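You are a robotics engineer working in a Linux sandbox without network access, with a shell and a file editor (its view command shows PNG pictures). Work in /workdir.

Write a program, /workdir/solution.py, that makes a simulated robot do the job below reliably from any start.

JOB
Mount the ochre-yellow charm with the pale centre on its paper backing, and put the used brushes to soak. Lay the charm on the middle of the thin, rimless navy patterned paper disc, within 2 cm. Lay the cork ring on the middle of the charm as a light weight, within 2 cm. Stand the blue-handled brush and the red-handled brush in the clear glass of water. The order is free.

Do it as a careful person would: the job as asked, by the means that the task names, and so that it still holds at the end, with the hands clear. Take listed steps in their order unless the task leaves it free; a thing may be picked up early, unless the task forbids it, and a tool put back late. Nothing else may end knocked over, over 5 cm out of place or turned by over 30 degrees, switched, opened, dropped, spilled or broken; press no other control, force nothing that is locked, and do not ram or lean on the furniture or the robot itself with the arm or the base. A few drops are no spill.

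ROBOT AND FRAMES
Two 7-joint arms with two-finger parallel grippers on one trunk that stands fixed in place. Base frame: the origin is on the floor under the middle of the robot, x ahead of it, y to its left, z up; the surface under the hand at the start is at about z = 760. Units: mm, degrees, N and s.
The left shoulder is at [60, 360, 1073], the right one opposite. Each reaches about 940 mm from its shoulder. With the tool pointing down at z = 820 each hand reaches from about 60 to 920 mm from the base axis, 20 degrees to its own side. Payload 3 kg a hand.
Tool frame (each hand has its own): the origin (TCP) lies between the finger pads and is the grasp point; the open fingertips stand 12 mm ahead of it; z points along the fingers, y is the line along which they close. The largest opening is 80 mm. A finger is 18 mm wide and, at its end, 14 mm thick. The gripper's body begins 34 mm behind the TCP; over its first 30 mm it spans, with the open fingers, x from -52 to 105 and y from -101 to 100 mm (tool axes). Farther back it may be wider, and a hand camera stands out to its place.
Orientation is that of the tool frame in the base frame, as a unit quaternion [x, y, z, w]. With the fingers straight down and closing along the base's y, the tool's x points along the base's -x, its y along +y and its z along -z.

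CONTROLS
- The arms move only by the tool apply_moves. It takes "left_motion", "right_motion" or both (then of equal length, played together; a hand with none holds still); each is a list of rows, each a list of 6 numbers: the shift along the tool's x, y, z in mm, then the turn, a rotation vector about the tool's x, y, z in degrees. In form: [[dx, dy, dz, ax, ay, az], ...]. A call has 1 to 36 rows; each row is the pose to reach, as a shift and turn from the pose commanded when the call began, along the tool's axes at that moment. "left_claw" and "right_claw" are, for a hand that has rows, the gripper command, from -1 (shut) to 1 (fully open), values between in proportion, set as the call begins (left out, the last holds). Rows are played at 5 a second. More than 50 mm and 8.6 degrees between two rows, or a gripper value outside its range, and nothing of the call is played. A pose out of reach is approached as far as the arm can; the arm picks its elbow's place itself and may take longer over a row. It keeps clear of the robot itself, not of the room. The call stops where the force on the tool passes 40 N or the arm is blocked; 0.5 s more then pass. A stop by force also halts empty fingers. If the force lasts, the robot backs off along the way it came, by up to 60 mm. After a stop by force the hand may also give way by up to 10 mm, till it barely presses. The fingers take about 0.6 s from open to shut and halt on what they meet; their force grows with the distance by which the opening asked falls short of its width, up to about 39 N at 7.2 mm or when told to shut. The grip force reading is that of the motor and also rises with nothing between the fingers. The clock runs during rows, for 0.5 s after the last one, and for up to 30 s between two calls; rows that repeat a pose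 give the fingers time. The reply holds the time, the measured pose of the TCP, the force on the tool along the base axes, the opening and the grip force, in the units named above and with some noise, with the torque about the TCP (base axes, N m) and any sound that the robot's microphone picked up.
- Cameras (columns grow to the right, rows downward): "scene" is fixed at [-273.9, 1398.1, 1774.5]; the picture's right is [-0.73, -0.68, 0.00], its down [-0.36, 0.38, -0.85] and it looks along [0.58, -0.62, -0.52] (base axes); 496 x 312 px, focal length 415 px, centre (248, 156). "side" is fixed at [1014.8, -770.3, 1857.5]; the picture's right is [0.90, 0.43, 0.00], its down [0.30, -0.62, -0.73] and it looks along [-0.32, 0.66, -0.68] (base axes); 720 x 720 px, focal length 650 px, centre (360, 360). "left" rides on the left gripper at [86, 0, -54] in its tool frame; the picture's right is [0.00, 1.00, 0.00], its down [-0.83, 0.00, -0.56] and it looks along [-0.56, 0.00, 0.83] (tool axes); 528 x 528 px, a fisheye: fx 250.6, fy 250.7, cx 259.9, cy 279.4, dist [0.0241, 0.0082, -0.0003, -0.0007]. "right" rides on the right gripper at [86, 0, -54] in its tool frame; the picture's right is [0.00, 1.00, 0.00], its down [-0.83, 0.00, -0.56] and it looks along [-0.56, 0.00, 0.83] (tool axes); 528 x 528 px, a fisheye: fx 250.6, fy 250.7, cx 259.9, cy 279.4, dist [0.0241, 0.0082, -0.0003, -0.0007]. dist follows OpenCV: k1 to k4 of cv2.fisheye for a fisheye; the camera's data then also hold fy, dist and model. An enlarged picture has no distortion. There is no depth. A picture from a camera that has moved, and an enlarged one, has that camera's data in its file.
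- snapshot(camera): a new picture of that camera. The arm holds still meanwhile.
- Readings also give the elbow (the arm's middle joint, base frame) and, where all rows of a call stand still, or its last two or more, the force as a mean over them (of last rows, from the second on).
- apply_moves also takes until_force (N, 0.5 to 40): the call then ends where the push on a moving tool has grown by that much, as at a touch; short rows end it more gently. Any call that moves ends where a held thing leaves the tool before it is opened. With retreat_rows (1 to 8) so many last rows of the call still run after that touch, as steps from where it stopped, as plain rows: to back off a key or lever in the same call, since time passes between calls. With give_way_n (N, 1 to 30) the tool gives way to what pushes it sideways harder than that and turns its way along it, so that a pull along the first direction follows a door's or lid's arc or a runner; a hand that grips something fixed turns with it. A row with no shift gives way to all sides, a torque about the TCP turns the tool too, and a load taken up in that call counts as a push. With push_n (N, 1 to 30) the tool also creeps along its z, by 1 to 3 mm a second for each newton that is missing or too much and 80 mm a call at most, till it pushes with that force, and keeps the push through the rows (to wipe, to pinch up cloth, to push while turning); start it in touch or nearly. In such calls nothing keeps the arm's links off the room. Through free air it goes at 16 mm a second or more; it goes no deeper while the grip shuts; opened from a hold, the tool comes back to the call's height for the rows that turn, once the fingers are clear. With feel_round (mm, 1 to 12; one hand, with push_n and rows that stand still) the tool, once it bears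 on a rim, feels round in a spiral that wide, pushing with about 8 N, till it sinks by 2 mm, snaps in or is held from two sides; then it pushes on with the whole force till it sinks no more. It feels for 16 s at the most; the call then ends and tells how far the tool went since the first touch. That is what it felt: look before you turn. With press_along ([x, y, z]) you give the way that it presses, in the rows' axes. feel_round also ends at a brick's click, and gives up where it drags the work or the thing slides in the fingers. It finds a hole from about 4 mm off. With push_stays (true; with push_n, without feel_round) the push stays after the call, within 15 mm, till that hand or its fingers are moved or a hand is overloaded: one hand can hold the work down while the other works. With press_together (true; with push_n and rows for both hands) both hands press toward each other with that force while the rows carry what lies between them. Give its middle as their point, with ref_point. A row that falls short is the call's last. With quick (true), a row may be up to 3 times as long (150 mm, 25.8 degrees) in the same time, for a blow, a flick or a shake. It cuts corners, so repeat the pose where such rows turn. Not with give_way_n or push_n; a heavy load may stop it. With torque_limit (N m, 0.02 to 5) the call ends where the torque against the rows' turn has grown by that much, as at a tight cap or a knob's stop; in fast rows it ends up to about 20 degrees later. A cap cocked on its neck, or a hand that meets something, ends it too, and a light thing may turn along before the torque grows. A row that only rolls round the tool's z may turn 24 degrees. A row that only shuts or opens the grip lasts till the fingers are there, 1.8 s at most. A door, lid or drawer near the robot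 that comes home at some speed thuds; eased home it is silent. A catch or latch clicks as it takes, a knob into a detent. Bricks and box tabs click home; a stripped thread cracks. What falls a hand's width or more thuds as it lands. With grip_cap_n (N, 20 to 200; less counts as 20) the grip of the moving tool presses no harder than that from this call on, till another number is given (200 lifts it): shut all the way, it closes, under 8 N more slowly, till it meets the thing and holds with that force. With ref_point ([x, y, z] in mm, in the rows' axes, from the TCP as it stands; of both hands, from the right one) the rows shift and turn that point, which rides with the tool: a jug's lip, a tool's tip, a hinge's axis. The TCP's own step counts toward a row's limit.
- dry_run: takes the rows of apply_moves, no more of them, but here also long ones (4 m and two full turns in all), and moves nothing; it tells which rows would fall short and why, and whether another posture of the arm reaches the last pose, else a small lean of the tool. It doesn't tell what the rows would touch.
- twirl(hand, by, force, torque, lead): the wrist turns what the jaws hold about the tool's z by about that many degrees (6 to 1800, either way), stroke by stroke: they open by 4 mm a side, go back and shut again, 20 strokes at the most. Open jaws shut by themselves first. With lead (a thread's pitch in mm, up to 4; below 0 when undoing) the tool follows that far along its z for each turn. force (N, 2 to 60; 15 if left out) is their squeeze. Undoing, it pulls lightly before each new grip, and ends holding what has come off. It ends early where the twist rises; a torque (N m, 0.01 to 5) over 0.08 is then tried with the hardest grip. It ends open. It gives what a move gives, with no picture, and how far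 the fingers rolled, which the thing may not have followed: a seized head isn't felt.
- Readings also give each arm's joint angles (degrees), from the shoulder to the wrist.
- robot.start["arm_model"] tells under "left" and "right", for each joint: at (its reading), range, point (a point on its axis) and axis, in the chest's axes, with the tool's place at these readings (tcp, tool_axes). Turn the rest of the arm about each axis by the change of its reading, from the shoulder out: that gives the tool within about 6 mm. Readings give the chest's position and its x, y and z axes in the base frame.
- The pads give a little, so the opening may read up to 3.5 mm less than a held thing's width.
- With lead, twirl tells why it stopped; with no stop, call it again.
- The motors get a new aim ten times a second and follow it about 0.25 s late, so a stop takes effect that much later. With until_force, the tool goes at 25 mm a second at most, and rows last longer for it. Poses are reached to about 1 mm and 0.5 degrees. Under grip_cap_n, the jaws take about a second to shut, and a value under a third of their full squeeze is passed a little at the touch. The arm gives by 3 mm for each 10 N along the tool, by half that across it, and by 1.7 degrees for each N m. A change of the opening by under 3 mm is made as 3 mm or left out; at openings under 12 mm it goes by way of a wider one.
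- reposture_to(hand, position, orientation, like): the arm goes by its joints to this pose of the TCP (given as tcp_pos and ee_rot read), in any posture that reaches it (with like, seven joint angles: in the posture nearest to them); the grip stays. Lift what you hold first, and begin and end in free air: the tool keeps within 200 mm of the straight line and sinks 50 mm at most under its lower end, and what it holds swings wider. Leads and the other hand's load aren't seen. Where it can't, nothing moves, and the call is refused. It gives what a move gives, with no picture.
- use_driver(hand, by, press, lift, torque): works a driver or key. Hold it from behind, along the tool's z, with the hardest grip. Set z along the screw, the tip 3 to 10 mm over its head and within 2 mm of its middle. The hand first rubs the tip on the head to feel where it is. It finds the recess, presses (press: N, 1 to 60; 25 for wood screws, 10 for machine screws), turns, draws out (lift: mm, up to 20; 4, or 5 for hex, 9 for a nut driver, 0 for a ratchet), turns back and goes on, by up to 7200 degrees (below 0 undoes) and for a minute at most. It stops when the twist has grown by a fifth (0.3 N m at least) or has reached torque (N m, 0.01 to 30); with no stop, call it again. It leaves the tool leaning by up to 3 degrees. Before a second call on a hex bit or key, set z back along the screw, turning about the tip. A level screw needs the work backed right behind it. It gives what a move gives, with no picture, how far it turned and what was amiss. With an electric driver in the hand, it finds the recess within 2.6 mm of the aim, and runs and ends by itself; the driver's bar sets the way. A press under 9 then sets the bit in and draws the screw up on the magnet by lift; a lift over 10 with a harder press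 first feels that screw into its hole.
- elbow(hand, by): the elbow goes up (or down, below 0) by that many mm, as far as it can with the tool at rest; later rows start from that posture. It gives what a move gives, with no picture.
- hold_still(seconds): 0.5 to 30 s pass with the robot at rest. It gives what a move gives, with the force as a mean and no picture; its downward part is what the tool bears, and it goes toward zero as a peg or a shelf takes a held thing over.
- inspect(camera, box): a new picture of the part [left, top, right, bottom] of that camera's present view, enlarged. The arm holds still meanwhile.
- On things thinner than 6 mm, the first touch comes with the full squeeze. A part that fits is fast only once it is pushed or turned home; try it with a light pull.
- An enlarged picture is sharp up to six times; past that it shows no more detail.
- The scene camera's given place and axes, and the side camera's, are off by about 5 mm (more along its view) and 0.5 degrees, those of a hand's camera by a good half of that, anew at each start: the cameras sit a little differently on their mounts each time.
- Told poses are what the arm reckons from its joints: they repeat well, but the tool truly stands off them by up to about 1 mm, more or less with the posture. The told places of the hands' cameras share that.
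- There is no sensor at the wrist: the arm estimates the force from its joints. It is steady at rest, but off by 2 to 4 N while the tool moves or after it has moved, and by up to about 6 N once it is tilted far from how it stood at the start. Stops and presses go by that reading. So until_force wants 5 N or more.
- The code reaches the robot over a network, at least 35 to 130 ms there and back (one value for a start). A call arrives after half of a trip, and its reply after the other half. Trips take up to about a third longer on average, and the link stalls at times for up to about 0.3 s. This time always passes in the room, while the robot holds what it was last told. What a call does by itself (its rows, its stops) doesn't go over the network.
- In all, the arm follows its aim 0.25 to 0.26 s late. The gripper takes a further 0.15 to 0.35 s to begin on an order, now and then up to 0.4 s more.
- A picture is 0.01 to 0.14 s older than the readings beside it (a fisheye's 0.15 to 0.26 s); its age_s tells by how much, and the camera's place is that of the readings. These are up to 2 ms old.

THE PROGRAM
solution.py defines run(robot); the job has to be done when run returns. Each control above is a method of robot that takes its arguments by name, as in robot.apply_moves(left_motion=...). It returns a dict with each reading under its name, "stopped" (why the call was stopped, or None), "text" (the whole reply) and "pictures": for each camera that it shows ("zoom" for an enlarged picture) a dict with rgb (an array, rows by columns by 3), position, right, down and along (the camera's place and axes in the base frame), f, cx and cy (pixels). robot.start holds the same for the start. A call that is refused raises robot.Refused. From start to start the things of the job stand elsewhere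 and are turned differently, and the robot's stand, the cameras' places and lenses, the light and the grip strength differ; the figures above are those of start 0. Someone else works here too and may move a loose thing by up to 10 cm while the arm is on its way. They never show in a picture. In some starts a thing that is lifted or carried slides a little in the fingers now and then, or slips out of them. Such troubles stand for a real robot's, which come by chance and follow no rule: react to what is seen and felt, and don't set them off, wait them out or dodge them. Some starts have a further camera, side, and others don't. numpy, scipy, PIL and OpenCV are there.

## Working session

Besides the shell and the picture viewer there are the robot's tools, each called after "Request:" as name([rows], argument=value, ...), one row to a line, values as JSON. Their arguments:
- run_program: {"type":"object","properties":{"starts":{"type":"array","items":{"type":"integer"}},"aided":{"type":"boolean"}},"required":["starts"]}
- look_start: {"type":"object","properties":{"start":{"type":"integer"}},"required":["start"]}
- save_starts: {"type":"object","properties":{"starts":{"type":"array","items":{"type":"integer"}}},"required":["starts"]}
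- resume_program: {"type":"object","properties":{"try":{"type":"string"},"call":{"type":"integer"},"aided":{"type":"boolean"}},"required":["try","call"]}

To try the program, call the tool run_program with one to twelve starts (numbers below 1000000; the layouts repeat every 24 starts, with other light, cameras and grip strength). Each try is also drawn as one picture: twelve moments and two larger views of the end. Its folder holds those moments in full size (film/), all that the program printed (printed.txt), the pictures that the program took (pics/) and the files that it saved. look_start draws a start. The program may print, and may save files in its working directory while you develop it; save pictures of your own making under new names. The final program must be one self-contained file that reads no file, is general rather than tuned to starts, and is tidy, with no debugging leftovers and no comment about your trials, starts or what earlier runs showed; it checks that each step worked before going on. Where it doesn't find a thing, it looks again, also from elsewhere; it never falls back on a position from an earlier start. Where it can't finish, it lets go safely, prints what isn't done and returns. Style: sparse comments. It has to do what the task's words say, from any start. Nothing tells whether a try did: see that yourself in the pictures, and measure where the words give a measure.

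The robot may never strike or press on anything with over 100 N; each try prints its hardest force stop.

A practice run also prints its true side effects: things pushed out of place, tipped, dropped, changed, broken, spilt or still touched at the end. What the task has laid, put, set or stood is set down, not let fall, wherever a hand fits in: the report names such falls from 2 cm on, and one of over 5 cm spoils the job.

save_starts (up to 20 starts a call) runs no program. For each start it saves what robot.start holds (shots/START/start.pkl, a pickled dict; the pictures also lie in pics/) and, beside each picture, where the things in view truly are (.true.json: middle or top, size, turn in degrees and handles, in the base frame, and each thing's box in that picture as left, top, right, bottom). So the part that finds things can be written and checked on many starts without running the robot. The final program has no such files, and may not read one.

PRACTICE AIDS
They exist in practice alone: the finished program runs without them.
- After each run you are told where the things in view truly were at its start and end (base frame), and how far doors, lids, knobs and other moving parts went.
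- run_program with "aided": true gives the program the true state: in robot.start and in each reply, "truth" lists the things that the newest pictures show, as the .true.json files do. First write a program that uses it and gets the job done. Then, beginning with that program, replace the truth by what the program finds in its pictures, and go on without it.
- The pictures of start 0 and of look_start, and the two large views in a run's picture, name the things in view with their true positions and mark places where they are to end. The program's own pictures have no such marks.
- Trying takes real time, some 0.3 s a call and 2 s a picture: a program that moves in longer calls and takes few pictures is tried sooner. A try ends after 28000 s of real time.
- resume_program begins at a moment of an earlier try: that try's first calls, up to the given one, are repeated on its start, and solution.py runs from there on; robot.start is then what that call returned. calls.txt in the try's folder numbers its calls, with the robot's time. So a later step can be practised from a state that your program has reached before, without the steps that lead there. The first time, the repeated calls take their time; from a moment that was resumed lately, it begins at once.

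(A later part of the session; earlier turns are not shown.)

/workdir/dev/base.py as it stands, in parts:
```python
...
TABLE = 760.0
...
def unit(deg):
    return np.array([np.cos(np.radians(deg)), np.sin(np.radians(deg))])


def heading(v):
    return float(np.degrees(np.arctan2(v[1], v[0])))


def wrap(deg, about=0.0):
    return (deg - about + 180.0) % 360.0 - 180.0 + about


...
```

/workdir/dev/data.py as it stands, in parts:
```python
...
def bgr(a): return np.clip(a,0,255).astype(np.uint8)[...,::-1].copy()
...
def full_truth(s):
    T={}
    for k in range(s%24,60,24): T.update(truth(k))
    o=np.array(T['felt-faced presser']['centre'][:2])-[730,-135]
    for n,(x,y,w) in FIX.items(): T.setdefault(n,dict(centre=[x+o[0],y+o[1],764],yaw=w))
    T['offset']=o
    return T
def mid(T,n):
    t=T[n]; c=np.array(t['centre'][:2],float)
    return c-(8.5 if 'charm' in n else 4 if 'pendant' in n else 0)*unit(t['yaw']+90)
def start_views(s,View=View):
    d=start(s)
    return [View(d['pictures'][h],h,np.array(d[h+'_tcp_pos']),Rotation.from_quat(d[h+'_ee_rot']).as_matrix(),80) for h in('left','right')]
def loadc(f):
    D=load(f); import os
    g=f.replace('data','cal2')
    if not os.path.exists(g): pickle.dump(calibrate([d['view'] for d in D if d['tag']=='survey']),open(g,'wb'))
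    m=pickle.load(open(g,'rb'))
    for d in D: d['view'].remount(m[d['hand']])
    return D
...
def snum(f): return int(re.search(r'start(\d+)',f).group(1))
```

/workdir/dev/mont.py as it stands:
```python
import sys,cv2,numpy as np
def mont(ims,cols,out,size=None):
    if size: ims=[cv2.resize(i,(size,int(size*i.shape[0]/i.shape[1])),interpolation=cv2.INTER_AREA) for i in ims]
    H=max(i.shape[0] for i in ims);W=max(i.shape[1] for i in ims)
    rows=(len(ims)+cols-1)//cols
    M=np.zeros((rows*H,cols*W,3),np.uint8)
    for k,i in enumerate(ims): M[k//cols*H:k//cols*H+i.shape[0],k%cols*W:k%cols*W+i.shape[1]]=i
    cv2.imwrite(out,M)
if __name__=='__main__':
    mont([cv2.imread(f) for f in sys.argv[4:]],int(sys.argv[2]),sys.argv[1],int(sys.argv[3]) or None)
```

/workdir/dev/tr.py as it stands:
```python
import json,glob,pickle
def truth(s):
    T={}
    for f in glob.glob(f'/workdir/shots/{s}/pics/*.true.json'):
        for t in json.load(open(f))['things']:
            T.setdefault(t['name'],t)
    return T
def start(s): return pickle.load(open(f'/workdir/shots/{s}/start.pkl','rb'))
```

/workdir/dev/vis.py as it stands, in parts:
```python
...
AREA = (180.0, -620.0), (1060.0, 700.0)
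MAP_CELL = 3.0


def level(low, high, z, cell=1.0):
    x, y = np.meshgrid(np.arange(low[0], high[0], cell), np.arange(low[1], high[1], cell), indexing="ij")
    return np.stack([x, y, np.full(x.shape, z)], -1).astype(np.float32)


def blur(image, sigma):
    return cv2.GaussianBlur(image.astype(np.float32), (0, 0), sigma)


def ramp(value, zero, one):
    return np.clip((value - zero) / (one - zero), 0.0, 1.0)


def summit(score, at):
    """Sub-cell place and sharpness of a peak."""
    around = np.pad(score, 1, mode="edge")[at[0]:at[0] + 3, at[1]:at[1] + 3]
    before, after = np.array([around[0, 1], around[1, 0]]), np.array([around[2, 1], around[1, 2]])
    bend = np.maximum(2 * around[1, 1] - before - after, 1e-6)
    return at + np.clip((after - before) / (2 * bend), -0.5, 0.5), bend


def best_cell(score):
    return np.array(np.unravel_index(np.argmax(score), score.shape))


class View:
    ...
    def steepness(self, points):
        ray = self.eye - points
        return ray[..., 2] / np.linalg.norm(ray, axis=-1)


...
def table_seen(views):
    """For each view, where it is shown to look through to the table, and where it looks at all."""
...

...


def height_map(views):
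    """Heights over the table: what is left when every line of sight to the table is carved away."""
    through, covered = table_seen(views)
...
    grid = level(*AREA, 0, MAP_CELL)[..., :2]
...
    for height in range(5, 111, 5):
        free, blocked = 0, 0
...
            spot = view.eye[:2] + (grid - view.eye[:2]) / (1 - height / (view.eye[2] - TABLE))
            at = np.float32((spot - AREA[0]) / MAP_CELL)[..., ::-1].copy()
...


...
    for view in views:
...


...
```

View /workdir/dev/m.png

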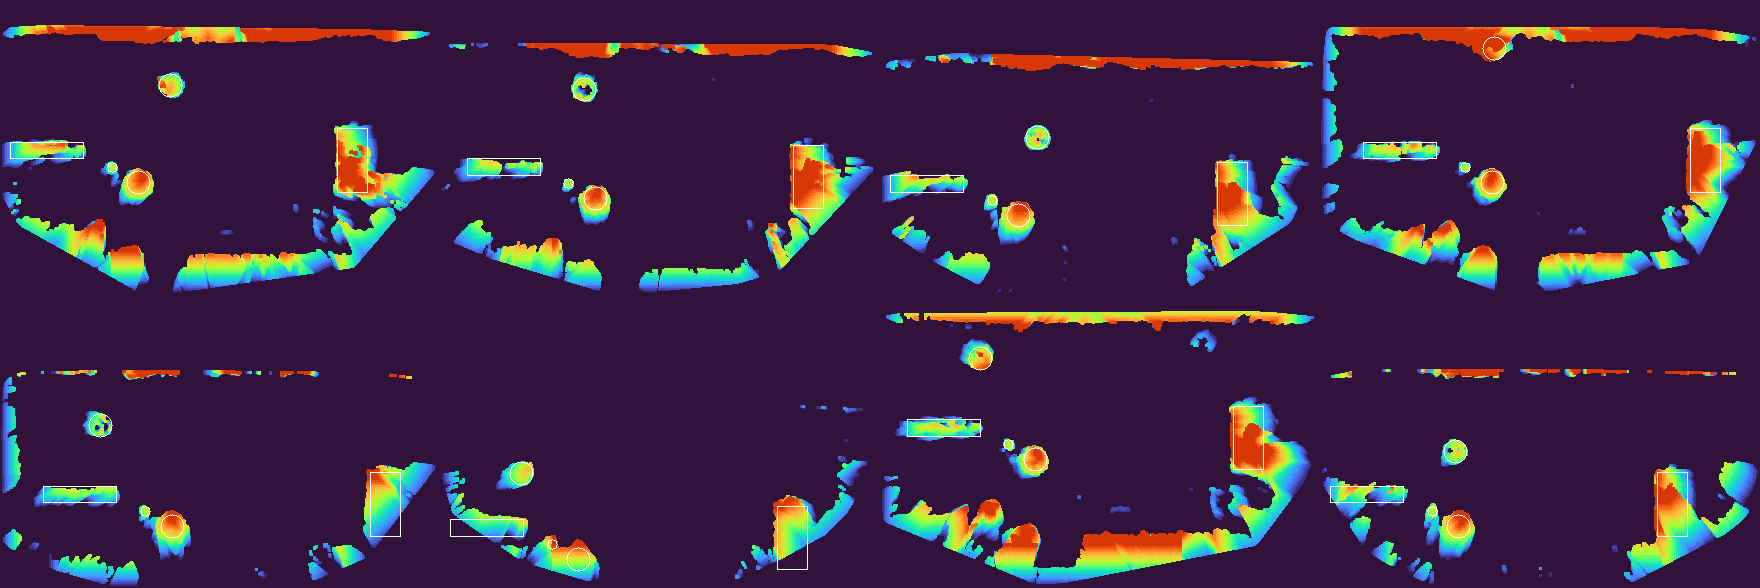

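```bash
cd /workdir/dev; python3 - <<'E'
s=open('vis.py').read()
s=s[:s.index("def height_map")]+'''def table_top(bare):
    """The table from its near edge on."""
    parts, _ = ndimage.label(ndimage.binary_opening(bare, iterations=3))
    if not parts.any():
        return np.ones(bare.shape, bool)
    cells = np.argwhere(parts == np.bincount(parts[parts > 0]).argmax())
    top = cv2.fillConvexPoly(np.zeros(bare.shape, np.uint8), cv2.convexHull(np.int32(cells[:, ::-1])), 1)
    return ndimage.minimum_filter(np.maximum.accumulate(top), 9) > 0


def height_map(views):
    """Heights over the table: what is left when every line of sight to the table is carved away."""
    through, covered = table_seen(views)
    top = table_top(through.sum(0) >= 3)
    states = np.uint8(covered & top) * (1 + np.uint8(through))
    grid = level(*AREA, 0, MAP_CELL)[..., :2]
    heights = np.zeros(top.shape)
    for height in range(5, 111, 5):
        free, blocked = 0, 0
        for view, state in zip(views, states):
            spot = view.eye[:2] + (grid - view.eye[:2]) / (1 - height / (view.eye[2] - TABLE))
            at = np.float32((spot - AREA[0]) / MAP_CELL)[..., ::-1].copy()
            behind = cv2.remap(np.ascontiguousarray(state), at, None, cv2.INTER_NEAREST)
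            free, blocked = free + (behind == 2), blocked + (behind == 1)
        heights[(blocked >= 2) & (blocked > 6 * free) & (heights >= height - 40)] = height
    return ndimage.grey_opening(heights * top, 3)


def flatten(views, grid):
    """The views laid over each other on a plane: tones, edge directions (as doubled angles) and cover."""
    tones, edges, total = 0, 0, 0
    for view in views:
        flat, seen = view.at(grid)
        weight = seen * np.maximum(view.steepness(grid), 0.2) ** 4
        across, along = np.gradient(blur(flat, 0.8) * np.float32([1, 1.5, 1.5]), axis=(0, 1))
        strength = (across ** 2 + along ** 2).sum(-1) + 0.012 ** 2
        edges = edges + weight * ((across + 1j * along) ** 2).sum(-1) / strength
        tones, total = tones + flat * weight[..., None], total + weight
    return tones / (total[..., None] + 1e-9), edges / (total + 1e-9), total > 0


def offsets(radius, cell):
    steps = np.arange(-int(radius / cell) - 3, int(radius / cell) + 4) * cell
    return steps[:, None] + 1j * steps


def filtered(image, kernel):
    return cv2.filter2D(np.float32(image), -1, np.float32(kernel), borderType=cv2.BORDER_CONSTANT)


def band_mean(image, inner, outer, cell):
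    distance = abs(offsets(outer, cell))
    band = (distance >= inner) & (distance <= outer)
    return filtered(image, band / band.sum())


def roundness(edges, radius, cell):
    """For each place, the share of a circle round it that edges follow."""
    spoke = offsets(radius, cell)
    band = np.exp(-0.5 * ((abs(spoke) - radius) / (0.8 * cell)) ** 2)
    kernel = band / band.sum() * np.exp(2j * np.angle(spoke))
    return filtered(edges.real, kernel.real) + filtered(edges.imag, kernel.imag)
'''
open('vis.py','w').write(s)
E
cat > t4.py <<'E'
from data import *
tiles=[]
for f in sorted(glob.glob('../runs/007*/data.pkl')):
    D=loadc(f); T=full_truth(snum(f)); o=f'{snum(f):3d}'
    for n,tag,zs,rs in (('rinsing glass','rinsing glass',range(34,66,2),np.arange(29,36,.5)),('rinsing glass','rinsing glass',range(76,96,2),np.arange(32,38,.5)),('cork ring','cork ring',range(4,16,2),np.arange(27,33,.5)),('cork ring','cork ring',range(4,16,2),np.arange(10,17,.5)),('ochre-inked charm','both',range(0,10),np.arange(16,22,.5)),('navy backing disc','both',range(-2,4),np.arange(16,22,.5))):
        V=[d['view'] for d in D if d['tag'] in('survey',tag)]; c=mid(T,n); b=[]
        for z in zs:
            g=level(c-50,c+50,TABLE+z); t,e,ok=flatten(V,g)
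            for r in rs:
                s=roundness(e,r,1); b.append((s.max(),z,r,*(summit(s,best_cell(s))[0]-50)))
        b=max(b); o+=' | %.2f z%d r%.1f (%.1f %.1f)'%b
    print(o)
    for n,tag,z in (('rinsing glass','rinsing glass',52),('cork ring','cork ring',11),('ochre-inked charm','both',4),('navy backing disc','both',0)):
      for tg in ('survey',tag):
        c=mid(T,n); t,e,ok=flatten([d['view'] for d in D if d['tag']==tg][:1 if tg!='survey' else 99],level(c-45,c+45,TABLE+z,.6))
        G=t[...,0]+(t[...,2]-t[...,1])/3; tiles.append(bgr((np.exp(np.dstack([G+t[...,1],G,G-t[...,2]]))-.08)*170))
mont(tiles,8,'m.png')
E
python3 t4.py
```

```text
 11 | 0.71 z56 r31.5 (-0.2 0.1) | 0.35 z78 r34.5 (2.8 1.4) | 0.89 z10 r29.5 (0.6 1.2) | 0.91 z12 r14.5 (0.6 0.6) | 0.86 z8 r17.5 (1.3 1.9) | 0.90 z0 r19.0 (-0.4 0.2)
 14 | 0.76 z54 r31.5 (-0.0 0.0) | 0.43 z76 r32.0 (-0.8 -4.1) | 0.91 z10 r29.5 (0.8 -0.3) | 0.92 z10 r14.5 (0.8 -0.4) | 0.95 z8 r18.0 (0.5 0.7) | 0.83 z1 r19.5 (0.0 -0.8)
 15 | 0.68 z54 r31.5 (0.3 -0.1) | 0.34 z78 r33.0 (2.6 0.2) | 0.85 z10 r29.5 (1.3 0.5) | 0.90 z10 r14.5 (1.2 0.4) | 0.89 z8 r17.5 (1.1 1.3) | 0.85 z0 r19.5 (0.7 0.5)
 18 | 0.72 z56 r31.5 (-0.5 0.2) | 0.44 z78 r32.0 (-2.1 -3.1) | 0.85 z10 r29.5 (-0.4 0.2) | 0.90 z10 r14.5 (-0.6 -0.0) | 0.93 z8 r18.0 (-1.5 0.3) | 0.76 z1 r19.5 (0.1 -0.4)
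 20 | 0.70 z54 r31.5 (0.3 0.1) | 0.38 z78 r34.5 (-0.8 -1.8) | 0.85 z10 r29.5 (0.8 -0.3) | 0.91 z12 r14.0 (0.6 -1.3) | 0.90 z7 r18.0 (0.4 -1.3) | 0.83 z1 r19.0 (-0.2 -0.4)
 22 | 0.71 z54 r32.0 (1.2 -0.7) | 0.32 z76 r32.0 (-6.0 6.6) | 0.84 z10 r29.5 (0.9 1.8) | 0.90 z12 r14.5 (0.7 1.7) | 0.92 z6 r17.0 (1.1 0.9) | 0.91 z-2 r19.5 (2.2 1.2)
  4 | 0.70 z56 r31.5 (-0.1 -0.3) | 0.39 z80 r36.0 (0.2 0.1) | 0.86 z10 r29.5 (-0.7 0.2) | 0.94 z12 r14.0 (-0.1 -0.1) | 0.90 z7 r18.0 (0.1 1.0) | 0.96 z0 r19.5 (0.0 0.1)
  9 | 0.70 z56 r31.5 (-1.0 0.1) | 0.39 z86 r36.0 (-0.8 0.0) | 0.87 z10 r29.5 (-1.1 -0.3) | 0.94 z10 r14.0 (-0.9 -0.1) | 0.91 z8 r18.0 (-0.9 -0.1) | 0.89 z0 r19.0 (-1.1 -0.8)
```

View /workdir/dev/m.png

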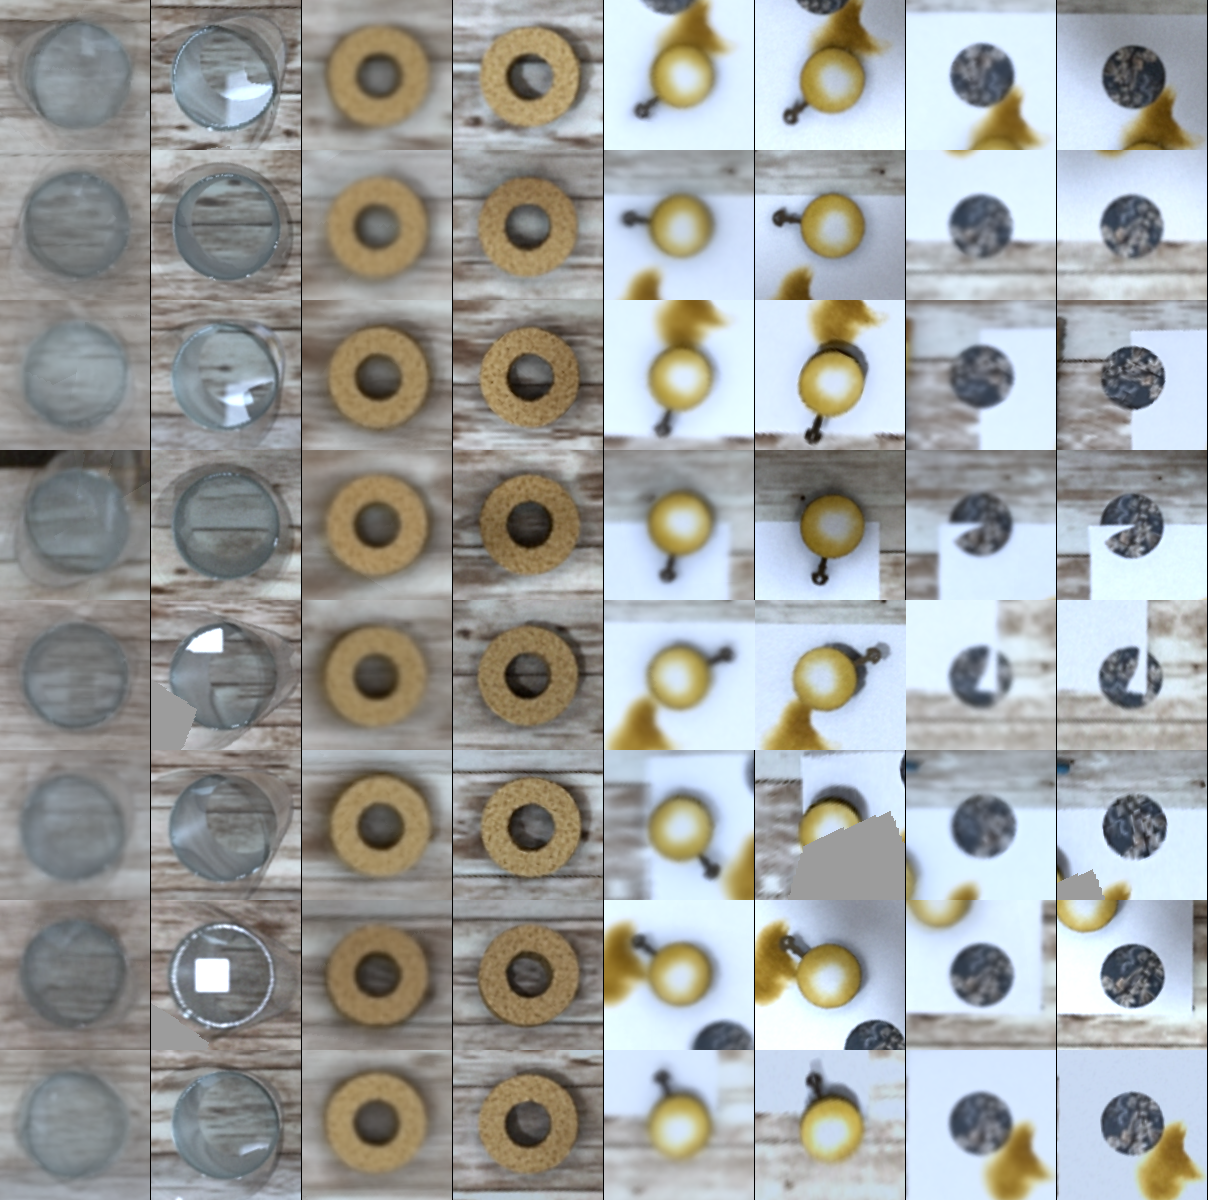

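```bash
cd /workdir/dev; cat >> vis.py <<'E'


def charm_score(tones, edges, cell):
    light, red, yellow = np.moveaxis(tones, -1, 0)
    ochre = ramp(yellow - red, 0.03, 0.12) * ramp(yellow, 0.08, 0.18)
    paler = band_mean(yellow - light / 2, 12, 17, cell) - band_mean(yellow - light / 2, 0, 6, cell)
    return (roundness(edges, 17.8, cell) * ramp(band_mean(ochre, 12, 17, cell), 0.3, 0.65)
            * ramp(paler, 0.05, 0.18) * ramp(band_mean(ochre, 21, 27, cell), 0.9, 0.7))


def disc_score(tones, edges, cell):
    light, red, yellow = np.moveaxis(blur(tones, 1.2 / cell), -1, 0)
    navy = ramp(light, -0.05, -0.25) * ramp(yellow, -0.02, -0.07) * ramp(abs(red + 0.08), 0.15, 0.09)
    share = np.minimum(band_mean(navy, 0, 12, cell), band_mean(navy, 12, 18, cell))
    return roundness(edges, 19.3, cell) * ramp(share, 0.12, 0.35) * ramp(band_mean(yellow, 0, 14, cell), -0.24, -0.18)


def ring_score(tones, edges, cell):
    _, red, yellow = np.moveaxis(tones, -1, 0)
    cork = ramp(yellow, 0.13, 0.22) * ramp(red, 0.03, 0.09)
    return ((0.6 * roundness(edges, 29.5, cell) + 0.4 * roundness(edges, 14.3, cell))
            * ramp(band_mean(cork, 17, 28, cell), 0.5, 0.8) * ramp(band_mean(cork, 36, 42, cell), 0.9, 0.6))


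def glass_score(tones, edges, cell):
    grey = ramp(np.hypot(tones[..., 1] + 0.05, tones[..., 2] + 0.03), 0.2, 0.12)
    return roundness(edges, 31.5, cell) * ramp(band_mean(grey, 10, 30, cell), 0.35, 0.6)


# name: score, height of the circle that it goes by, least score
ROUND = {"charm": (charm_score, 7.5, 0.35), "disc": (disc_score, 0.5, 0.35),
         "ring": (ring_score, 11.0, 0.35), "glass": (glass_score, 55.0, 0.33)}


def window(near, reach):
    return AREA if near is None else (near[:2] - reach, near[:2] + reach)


def find_round(name, views, near=None, reach=160, foot=0.0):
    score_of, height, least = ROUND[name]
    cell = 1.5 if near is None else 1.0
    grid = level(*window(near, reach), TABLE + foot + height, cell)
    tones, edges, _ = flatten(views, grid)
    score = score_of(tones, edges, cell)
    find_round.info = score, grid
    if score.max() < least:
        return None
    xy = grid[0, 0, :2] + summit(score, best_cell(score))[0] * cell
    return Thing(xy, eyelet_heading(views, xy) if name == "charm" else 0.0, foot, float(score.max()))


def eyelet_heading(views, xy):
    angles = np.arange(0, 360, 3)
    spokes = xy + unit(angles).T[:, None] * np.arange(25.0, 35.0)[:, None]
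    tones = flatten(views, np.dstack([spokes, np.full(spokes.shape[:2], TABLE + 3)]))[0]
    dark = np.mean(-tones[..., 0] - np.maximum(tones[..., 2] - 0.1, 0), axis=1)
    narrow, wide = (ndimage.gaussian_filter1d(dark, s, mode="wrap") for s in (1.5, 6))
    return float(angles[np.argmax(narrow - wide)])


def paint(name, tones):
    _, red, yellow = np.moveaxis(tones, -1, 0)
    if name == "red brush":
        return ramp(red - np.maximum(yellow, 0), 0.14, 0.28)
    return ramp(red, -0.13, -0.25) * ramp(yellow, -0.08, -0.16)


def brass(tones):
    return ramp(tones[..., 2], 0.14, 0.3)


def brush_on_line(name, views, middle, way):
    """The brush that best explains the colours along a line on the table."""
    along, across = np.arange(-200.0, 201.0), np.arange(-12.0, 13.0)
    spots = middle + along[:, None, None] * way + across[:, None] * [-way[1], way[0]]
    tones, _, seen = flatten(views, np.dstack([spots, np.full(spots.shape[:2], TABLE + 4)]))
    core, rim = abs(across) <= 3, abs(across) >= 10
    coloured = paint(name, tones)
    handle = coloured[:, core].max(1) - coloured[:, rim].mean(1)
    head = brass(tones)[:, core].max(1)
    known = seen[:, core].all(1)
    fits = []
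    for sign, collar in product((1, -1), along[60:-60]):
        on = (along - collar) * sign
        in_handle, in_head = (on < 0) & (on >= HEAD - BRUSH), (on >= 0) & (on < HEAD)
        fit = ((handle - 0.5) * known)[in_handle].sum() + ((head - 0.5) * known)[in_head].sum()
        fits.append((fit, sign, collar, handle[in_handle].mean() * ramp(head[in_head].mean(), 0.1, 0.4)))
    _, sign, collar, score = max(fits)
    return Thing(middle + way * (collar - sign * (BRUSH / 2 - HEAD)), heading(way * sign), 0.0, float(score))


def find_brush(name, views, near=None, reach=220):
    grid = level(*window(near, reach), TABLE + 4, 1.5 if near is None else 1.0)
    mask = paint(name, flatten(views, grid)[0]) > 0.5
    spots, parts = grid[mask][:, :2], ndimage.label(ndimage.binary_dilation(mask))[0][mask]
    found = []
    for part in np.flatnonzero(np.bincount(parts) > 50):
        own = spots[parts == part]
        for _ in range(3):
            middle = own.mean(0)
            normal, way = np.linalg.eigh(np.cov(own.T))[1].T
            close = (abs((spots - middle) @ normal) < 6) & (abs((spots - middle) @ way) < 110)
            own = spots[close] if close.sum() > 50 else own
        found.append(brush_on_line(name, views, middle, way))
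    find_brush.info = found
    return max((f for f in found if f.score > 0.6), key=lambda f: f.score, default=None)
E
python3 - <<'E'
s=open('vis.py').read()
s=s.replace("MAP_CELL = 3.0\n","MAP_CELL = 3.0\nBRUSH, HEAD = 180.0, 45.0\nfrom collections import namedtuple\nThing = namedtuple(\"Thing\", \"xy heading foot score\")\n")
open('vis.py','w').write(s)
E
cat > t5.py <<'E'
from data import *
import sys
N={'charm':'ochre-inked charm','disc':'navy backing disc','ring':'cork ring','glass':'rinsing glass','blue brush':'flat glue brush','red brush':'paint brush'}
S={}
def test(kind,s,T,V,local):
    for n,tn in N.items():
        c=mid(T,tn)
        if local:
            r=90 if 'brush' in n else 38
            P=np.array([[[*(c+r*k*unit(a+T[tn]['yaw'])),TABLE+(55 if n=='glass' else 5)] for a in ((0,180) if 'brush' in n else range(0,360,30)) for k in (.3,.6,1)]])
            if not V[0].at(P)[1].all() or V[0].steepness(P).mean()<0.68: continue
        if 'brush' in n:
            f=find_brush(n,V,c if local else None); F=find_brush.info
            good=max([x.score for x in F if np.linalg.norm(x.xy-c)<20],default=0); bad=max([x.score for x in F if np.linalg.norm(x.xy-c)>=20],default=0); at=(0,0)
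        else:
            f=find_round(n,V,c if local else None,260); sc,g=find_round.info; d=np.linalg.norm(g[...,:2]-c,axis=-1)
            good=sc[d<15].max(); bad=sc[d>25].max(); at=g[tuple(best_cell(sc*(d>25)))][:2]-T['offset']
        e=np.linalg.norm(f.xy-c) if f else 99
        a=abs(wrap(f.heading-T[tn]['yaw']-(90 if n=='charm' else 0))) if f and (n=='charm' or 'brush' in n) else 0
        S.setdefault((kind,n),[]).append((good,bad,e,a,s,*at))
for f in sorted(glob.glob('../runs/007*/data.pkl')):
    D=loadc(f); s=snum(f); T=full_truth(s)
    test('survey',s,T,[d['view'] for d in D if d['tag']=='survey'],False)
    for d in D:
        if d['tag']!='survey': test('close',s,T,[d['view']],True)
for s in range(60):
    T=full_truth(s)
    for v in start_views(s): test('start',s,T,[v],True)
for k,a in sorted(S.items()):
    a=np.array(a); i=np.argsort(a[:,0])[:3]; j=np.argmax(a[:,1])
    print(k,len(a),'good',a[i,0],a[i,4],'med %.2f'%np.median(a[:,0]),'bad',np.sort(a[:,1])[-3:],a[j,4:].round(),'err',np.sort(a[:,2])[-2:],'ang',np.sort(a[:,3])[-2:])
E
time python3 t5.py
```

```text
('close', 'blue brush') 14 good [0.97 0.97 0.97] [15. 14. 18.] med 0.99 bad [0. 0. 0.] [11.  0.  0.] err [1.65 2.39] ang [0.82 0.86]
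('close', 'charm') 12 good [0.9  0.91 0.92] [ 4. 20. 11.] med 0.94 bad [0.28 0.31 0.44] [  4. 688. 164.] err [2.3  3.02] ang [4. 8.]
('close', 'disc') 14 good [0.69 0.74 0.81] [18. 18. 20.] med 0.87 bad [0.03 0.04 0.05] [ 15. 670.  61.] err [1.35 1.43] ang [0. 0.]
('close', 'glass') 14 good [0.72 0.73 0.74] [ 4. 18. 18.] med 0.79 bad [0.42 0.44 0.49] [   4.  664. -447.] err [1.32 1.5 ] ang [0. 0.]
('close', 'red brush') 19 good [0.98 0.98 0.98] [15.  4. 20.] med 0.99 bad [0.   0.   0.02] [18.  0.  0.] err [1.79 2.51] ang [0.75 0.89]
('close', 'ring') 10 good [0.87 0.88 0.88] [22. 18. 15.] med 0.89 bad [0.   0.   0.02] [ 20. 247. 691.] err [1.44 1.94] ang [0. 0.]
('start', 'blue brush') 67 good [0.84 0.84 0.85] [28. 34. 15.] med 0.96 bad [0. 0. 0.] [0. 0. 0.] err [ 9.21 10.63] ang [1.15 1.38]
('start', 'charm') 40 good [0.81 0.84 0.85] [15. 59. 24.] med 0.92 bad [0.42 0.47 0.65] [  12.  770. -142.] err [7.74 8.07] ang [8. 9.]
('start', 'disc') 43 good [0.73 0.74 0.76] [24. 18. 42.] med 0.91 bad [0.2  0.22 0.29] [ 31. 609.  85.] err [7.44 8.57] ang [0. 0.]
('start', 'glass') 56 good [0.54 0.56 0.56] [39. 51. 51.] med 0.71 bad [0.58 0.59 0.63] [  20.  673. -453.] err [7.7  8.88] ang [0. 0.]
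('start', 'red brush') 79 good [0.85 0.89 0.91] [15. 29. 47.] med 0.98 bad [0.  0.  0.2] [42.  0.  0.] err [ 8.87 10.8 ] ang [1.04 1.06]
('start', 'ring') 61 good [0.86 0.87 0.87] [ 1. 25. 35.] med 0.90 bad [0.07 0.09 0.1 ] [ 15. 447. 288.] err [7.7  8.78] ang [0. 0.]
('survey', 'blue brush') 8 good [0.95 0.96 0.96] [15.  9. 14.] med 0.97 bad [0. 0. 0.] [11.  0.  0.] err [0.9  1.54] ang [0.67 0.78]
('survey', 'charm') 8 good [0.83 0.85 0.88] [11. 15.  4.] med 0.89 bad [0.33 0.48 0.5 ] [ 15. 712. 784.] err [2.4  2.82] ang [2. 4.]
('survey', 'disc') 8 good [0.74 0.8  0.8 ] [18. 14. 20.] med 0.86 bad [0.54 0.54 0.7 ] [  11. 1044.  781.] err [1.53 1.75] ang [0. 0.]
('survey', 'glass') 8 good [0.65 0.66 0.66] [ 9. 15. 11.] med 0.69 bad [0.61 0.62 0.62] [  9. 906. 694.] err [0.79 1.11] ang [0. 0.]
('survey', 'red brush') 8 good [0.96 0.97 0.97] [ 4. 22. 20.] med 0.98 bad [0.   0.06 0.11] [18.  0.  0.] err [2.23 2.42] ang [0.37 0.48]
('survey', 'ring') 8 good [0.86 0.87 0.88] [22. 15. 18.] med 0.89 bad [0.37 0.39 0.45] [  11. 1076.  721.] err [1.72 1.87] ang [0. 0.]
real	1m28.438s
user	1m30.173s
sys	0m1.149s
```

```bash
cd /workdir/dev; cat > t6.py <<'E'
from data import *
tiles=[]
for f in sorted(glob.glob('../runs/007*/data.pkl')):
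    D=loadc(f); s=snum(f); T=full_truth(s); V=[d['view'] for d in D if d['tag']=='survey']
    H=height_map(V); np.save(f.replace('data.pkl','H.npy'),H)
    find_round('glass',V); sc,g=find_round.info; sc=sc.copy(); t,e,_=flatten(V,g)
    for k in range(5):
        ij=tuple(best_cell(sc)); c=g[ij][:2]; r=np.linalg.norm(g[...,:2]-c,axis=-1); h=H[(r[::2,::2]<30)[:H.shape[0],:H.shape[1]]]
        if sc[ij]>0.42: print(s,k,'%.2f'%sc[ij],(c-T['offset']).round(),'in',t[r<28].mean(0),'out',t[(r>37)&(r<45)].mean(0),'h',np.percentile(h,[10,50,90]),'wider %.2f'%max(roundness(e,q,1.5)[ij] for q in (38,41,44)),'inner %.2f'%max(roundness(e,q,1.5)[ij] for q in (20,23,26)))
        sc[r<30]=0
        tt=flatten(V,level(c-60,c+60,TABLE+55,1))[0][:120,:120]
        G=tt[...,0]+(tt[...,2]-tt[...,1])/3; tiles.append(bgr((np.exp(np.dstack([G+tt[...,1],G,G-tt[...,2]]))-.08)*170))
mont(tiles,10,'m.png')
E
python3 t6.py
```

```text
11 0 0.66 [485.  42.] in [-0.11 -0.05 -0.03] out [-0.1   0.02  0.03] h [60. 75. 90.] wider 0.19 inner 0.42
11 1 0.59 [906. 703.] in [-1.    0.01  0.02] out [-0.21  0.03  0.04] h [20. 35. 45.] wider 0.33 inner 0.32
11 2 0.43 [ 950. -437.] in [-0.04  0.01  0.01] out [-0.09 -0.02 -0.  ] h [ 0. 10. 20.] wider 0.10 inner 0.17
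14 0 0.73 [447. -90.] in [-0.21 -0.04 -0.01] out [-0.06  0.01  0.02] h [ 0. 55. 75.] wider 0.17 inner 0.42
14 1 0.59 [915. 694.] in [-0.92 -0.01 -0.  ] out [-0.42  0.04  0.05] h [0. 0. 0.] wider 0.38 inner 0.42
14 2 0.52 [ 942. -448.] in [-0.17  0.03  0.02] out [-0.07 -0.   -0.01] h [ 0.  5. 15.] wider 0.22 inner 0.38
15 0 0.66 [541.   2.] in [-0.06 -0.06 -0.03] out [-0.07  0.01  0.01] h [45. 65. 80.] wider 0.17 inner 0.43
15 1 0.61 [913. 696.] in [-1.02  0.01  0.01] out [-0.52  0.05  0.06] h [0. 0. 5.] wider 0.36 inner 0.36
18 0 0.71 [374. -48.] in [-0.23 -0.06 -0.03] out [-0.3   0.02  0.03] h [ 60.  85. 105.] wider 0.18 inner 0.41
18 1 0.62 [ 952. -448.] in [-0.11  0.01  0.03] out [-0.13 -0.    0.01] h [10. 25. 35.] wider 0.28 inner 0.13
18 2 0.49 [ 982. -447.] in [-0.17 -0.    0.01] out [-0.17  0.01  0.02] h [ 0.  5. 20.] wider -0.04 inner 0.23
18 3 0.47 [906. 698.] in [-1.05  0.02  0.02] out [-0.3   0.04  0.06] h [0. 0. 0.] wider 0.26 inner 0.41
18 4 0.43 [1040. -494.] in [-0.13  0.01  0.02] out [-0.34 -0.01  0.01] h [0. 0. 0.] wider 0.10 inner 0.28
20 0 0.68 [ 473. -270.] in [-0.24 -0.03 -0.02] out [-0.12  0.04  0.02] h [ 0. 55. 70.] wider 0.13 inner 0.38
20 1 0.49 [ 929. -447.] in [-0.12  0.03  0.01] out [-0.25  0.02  0.01] h [0. 0. 0.] wider 0.35 inner 0.01
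20 2 0.43 [ 802. -447.] in [-0.05  0.04  0.02] out [-0.2   0.04  0.02] h [0. 0. 0.] wider 0.31 inner 0.19
22 0 0.71 [ 517. -228.] in [-0.18 -0.05 -0.03] out [-0.04  0.01  0.  ] h [55. 65. 80.] wider 0.17 inner 0.40
22 1 0.51 [ 787. -434.] in [-0.09  0.03  0.01] out [-0.14  0.02  0.01] h [0. 0. 0.] wider 0.24 inner 0.26
4 0 0.70 [ 472. -222.] in [-0.3  -0.03 -0.02] out [-0.18  0.05  0.02] h [ 60.5  85.  100. ] wider 0.19 inner 0.37
4 1 0.57 [907. 701.] in [-1.05  0.    0.  ] out [-0.26  0.03  0.05] h [15. 30. 45.] wider 0.27 inner 0.33
4 2 0.47 [ 960. -451.] in [-0.23  0.03  0.01] out [-0.   -0.   -0.01] h [ 0. 40. 50.] wider 0.16 inner 0.27
4 3 0.43 [1015.  584.] in [-0.52  0.04  0.04] out [-0.65  0.1   0.16] h [ 0. 30. 40.] wider 0.15 inner 0.01
4 4 0.43 [1048. -100.] in [-0.78 -0.17 -0.01] out [-0.29 -0.08 -0.01] h [ 80.  95. 110.] wider 0.31 inner 0.07
9 0 0.65 [550. -66.] in [-0.11 -0.05 -0.02] out [-0.06  0.    0.  ] h [35. 65. 75.] wider 0.16 inner 0.41
9 1 0.62 [906. 694.] in [-0.97  0.    0.  ] out [-0.47  0.03  0.05] h [0. 0. 0.] wider 0.43 inner 0.24
9 2 0.44 [ 803. -432.] in [-0.14  0.03  0.03] out [-0.22  0.02  0.03] h [0. 0. 0.] wider 0.23 inner 0.18
```

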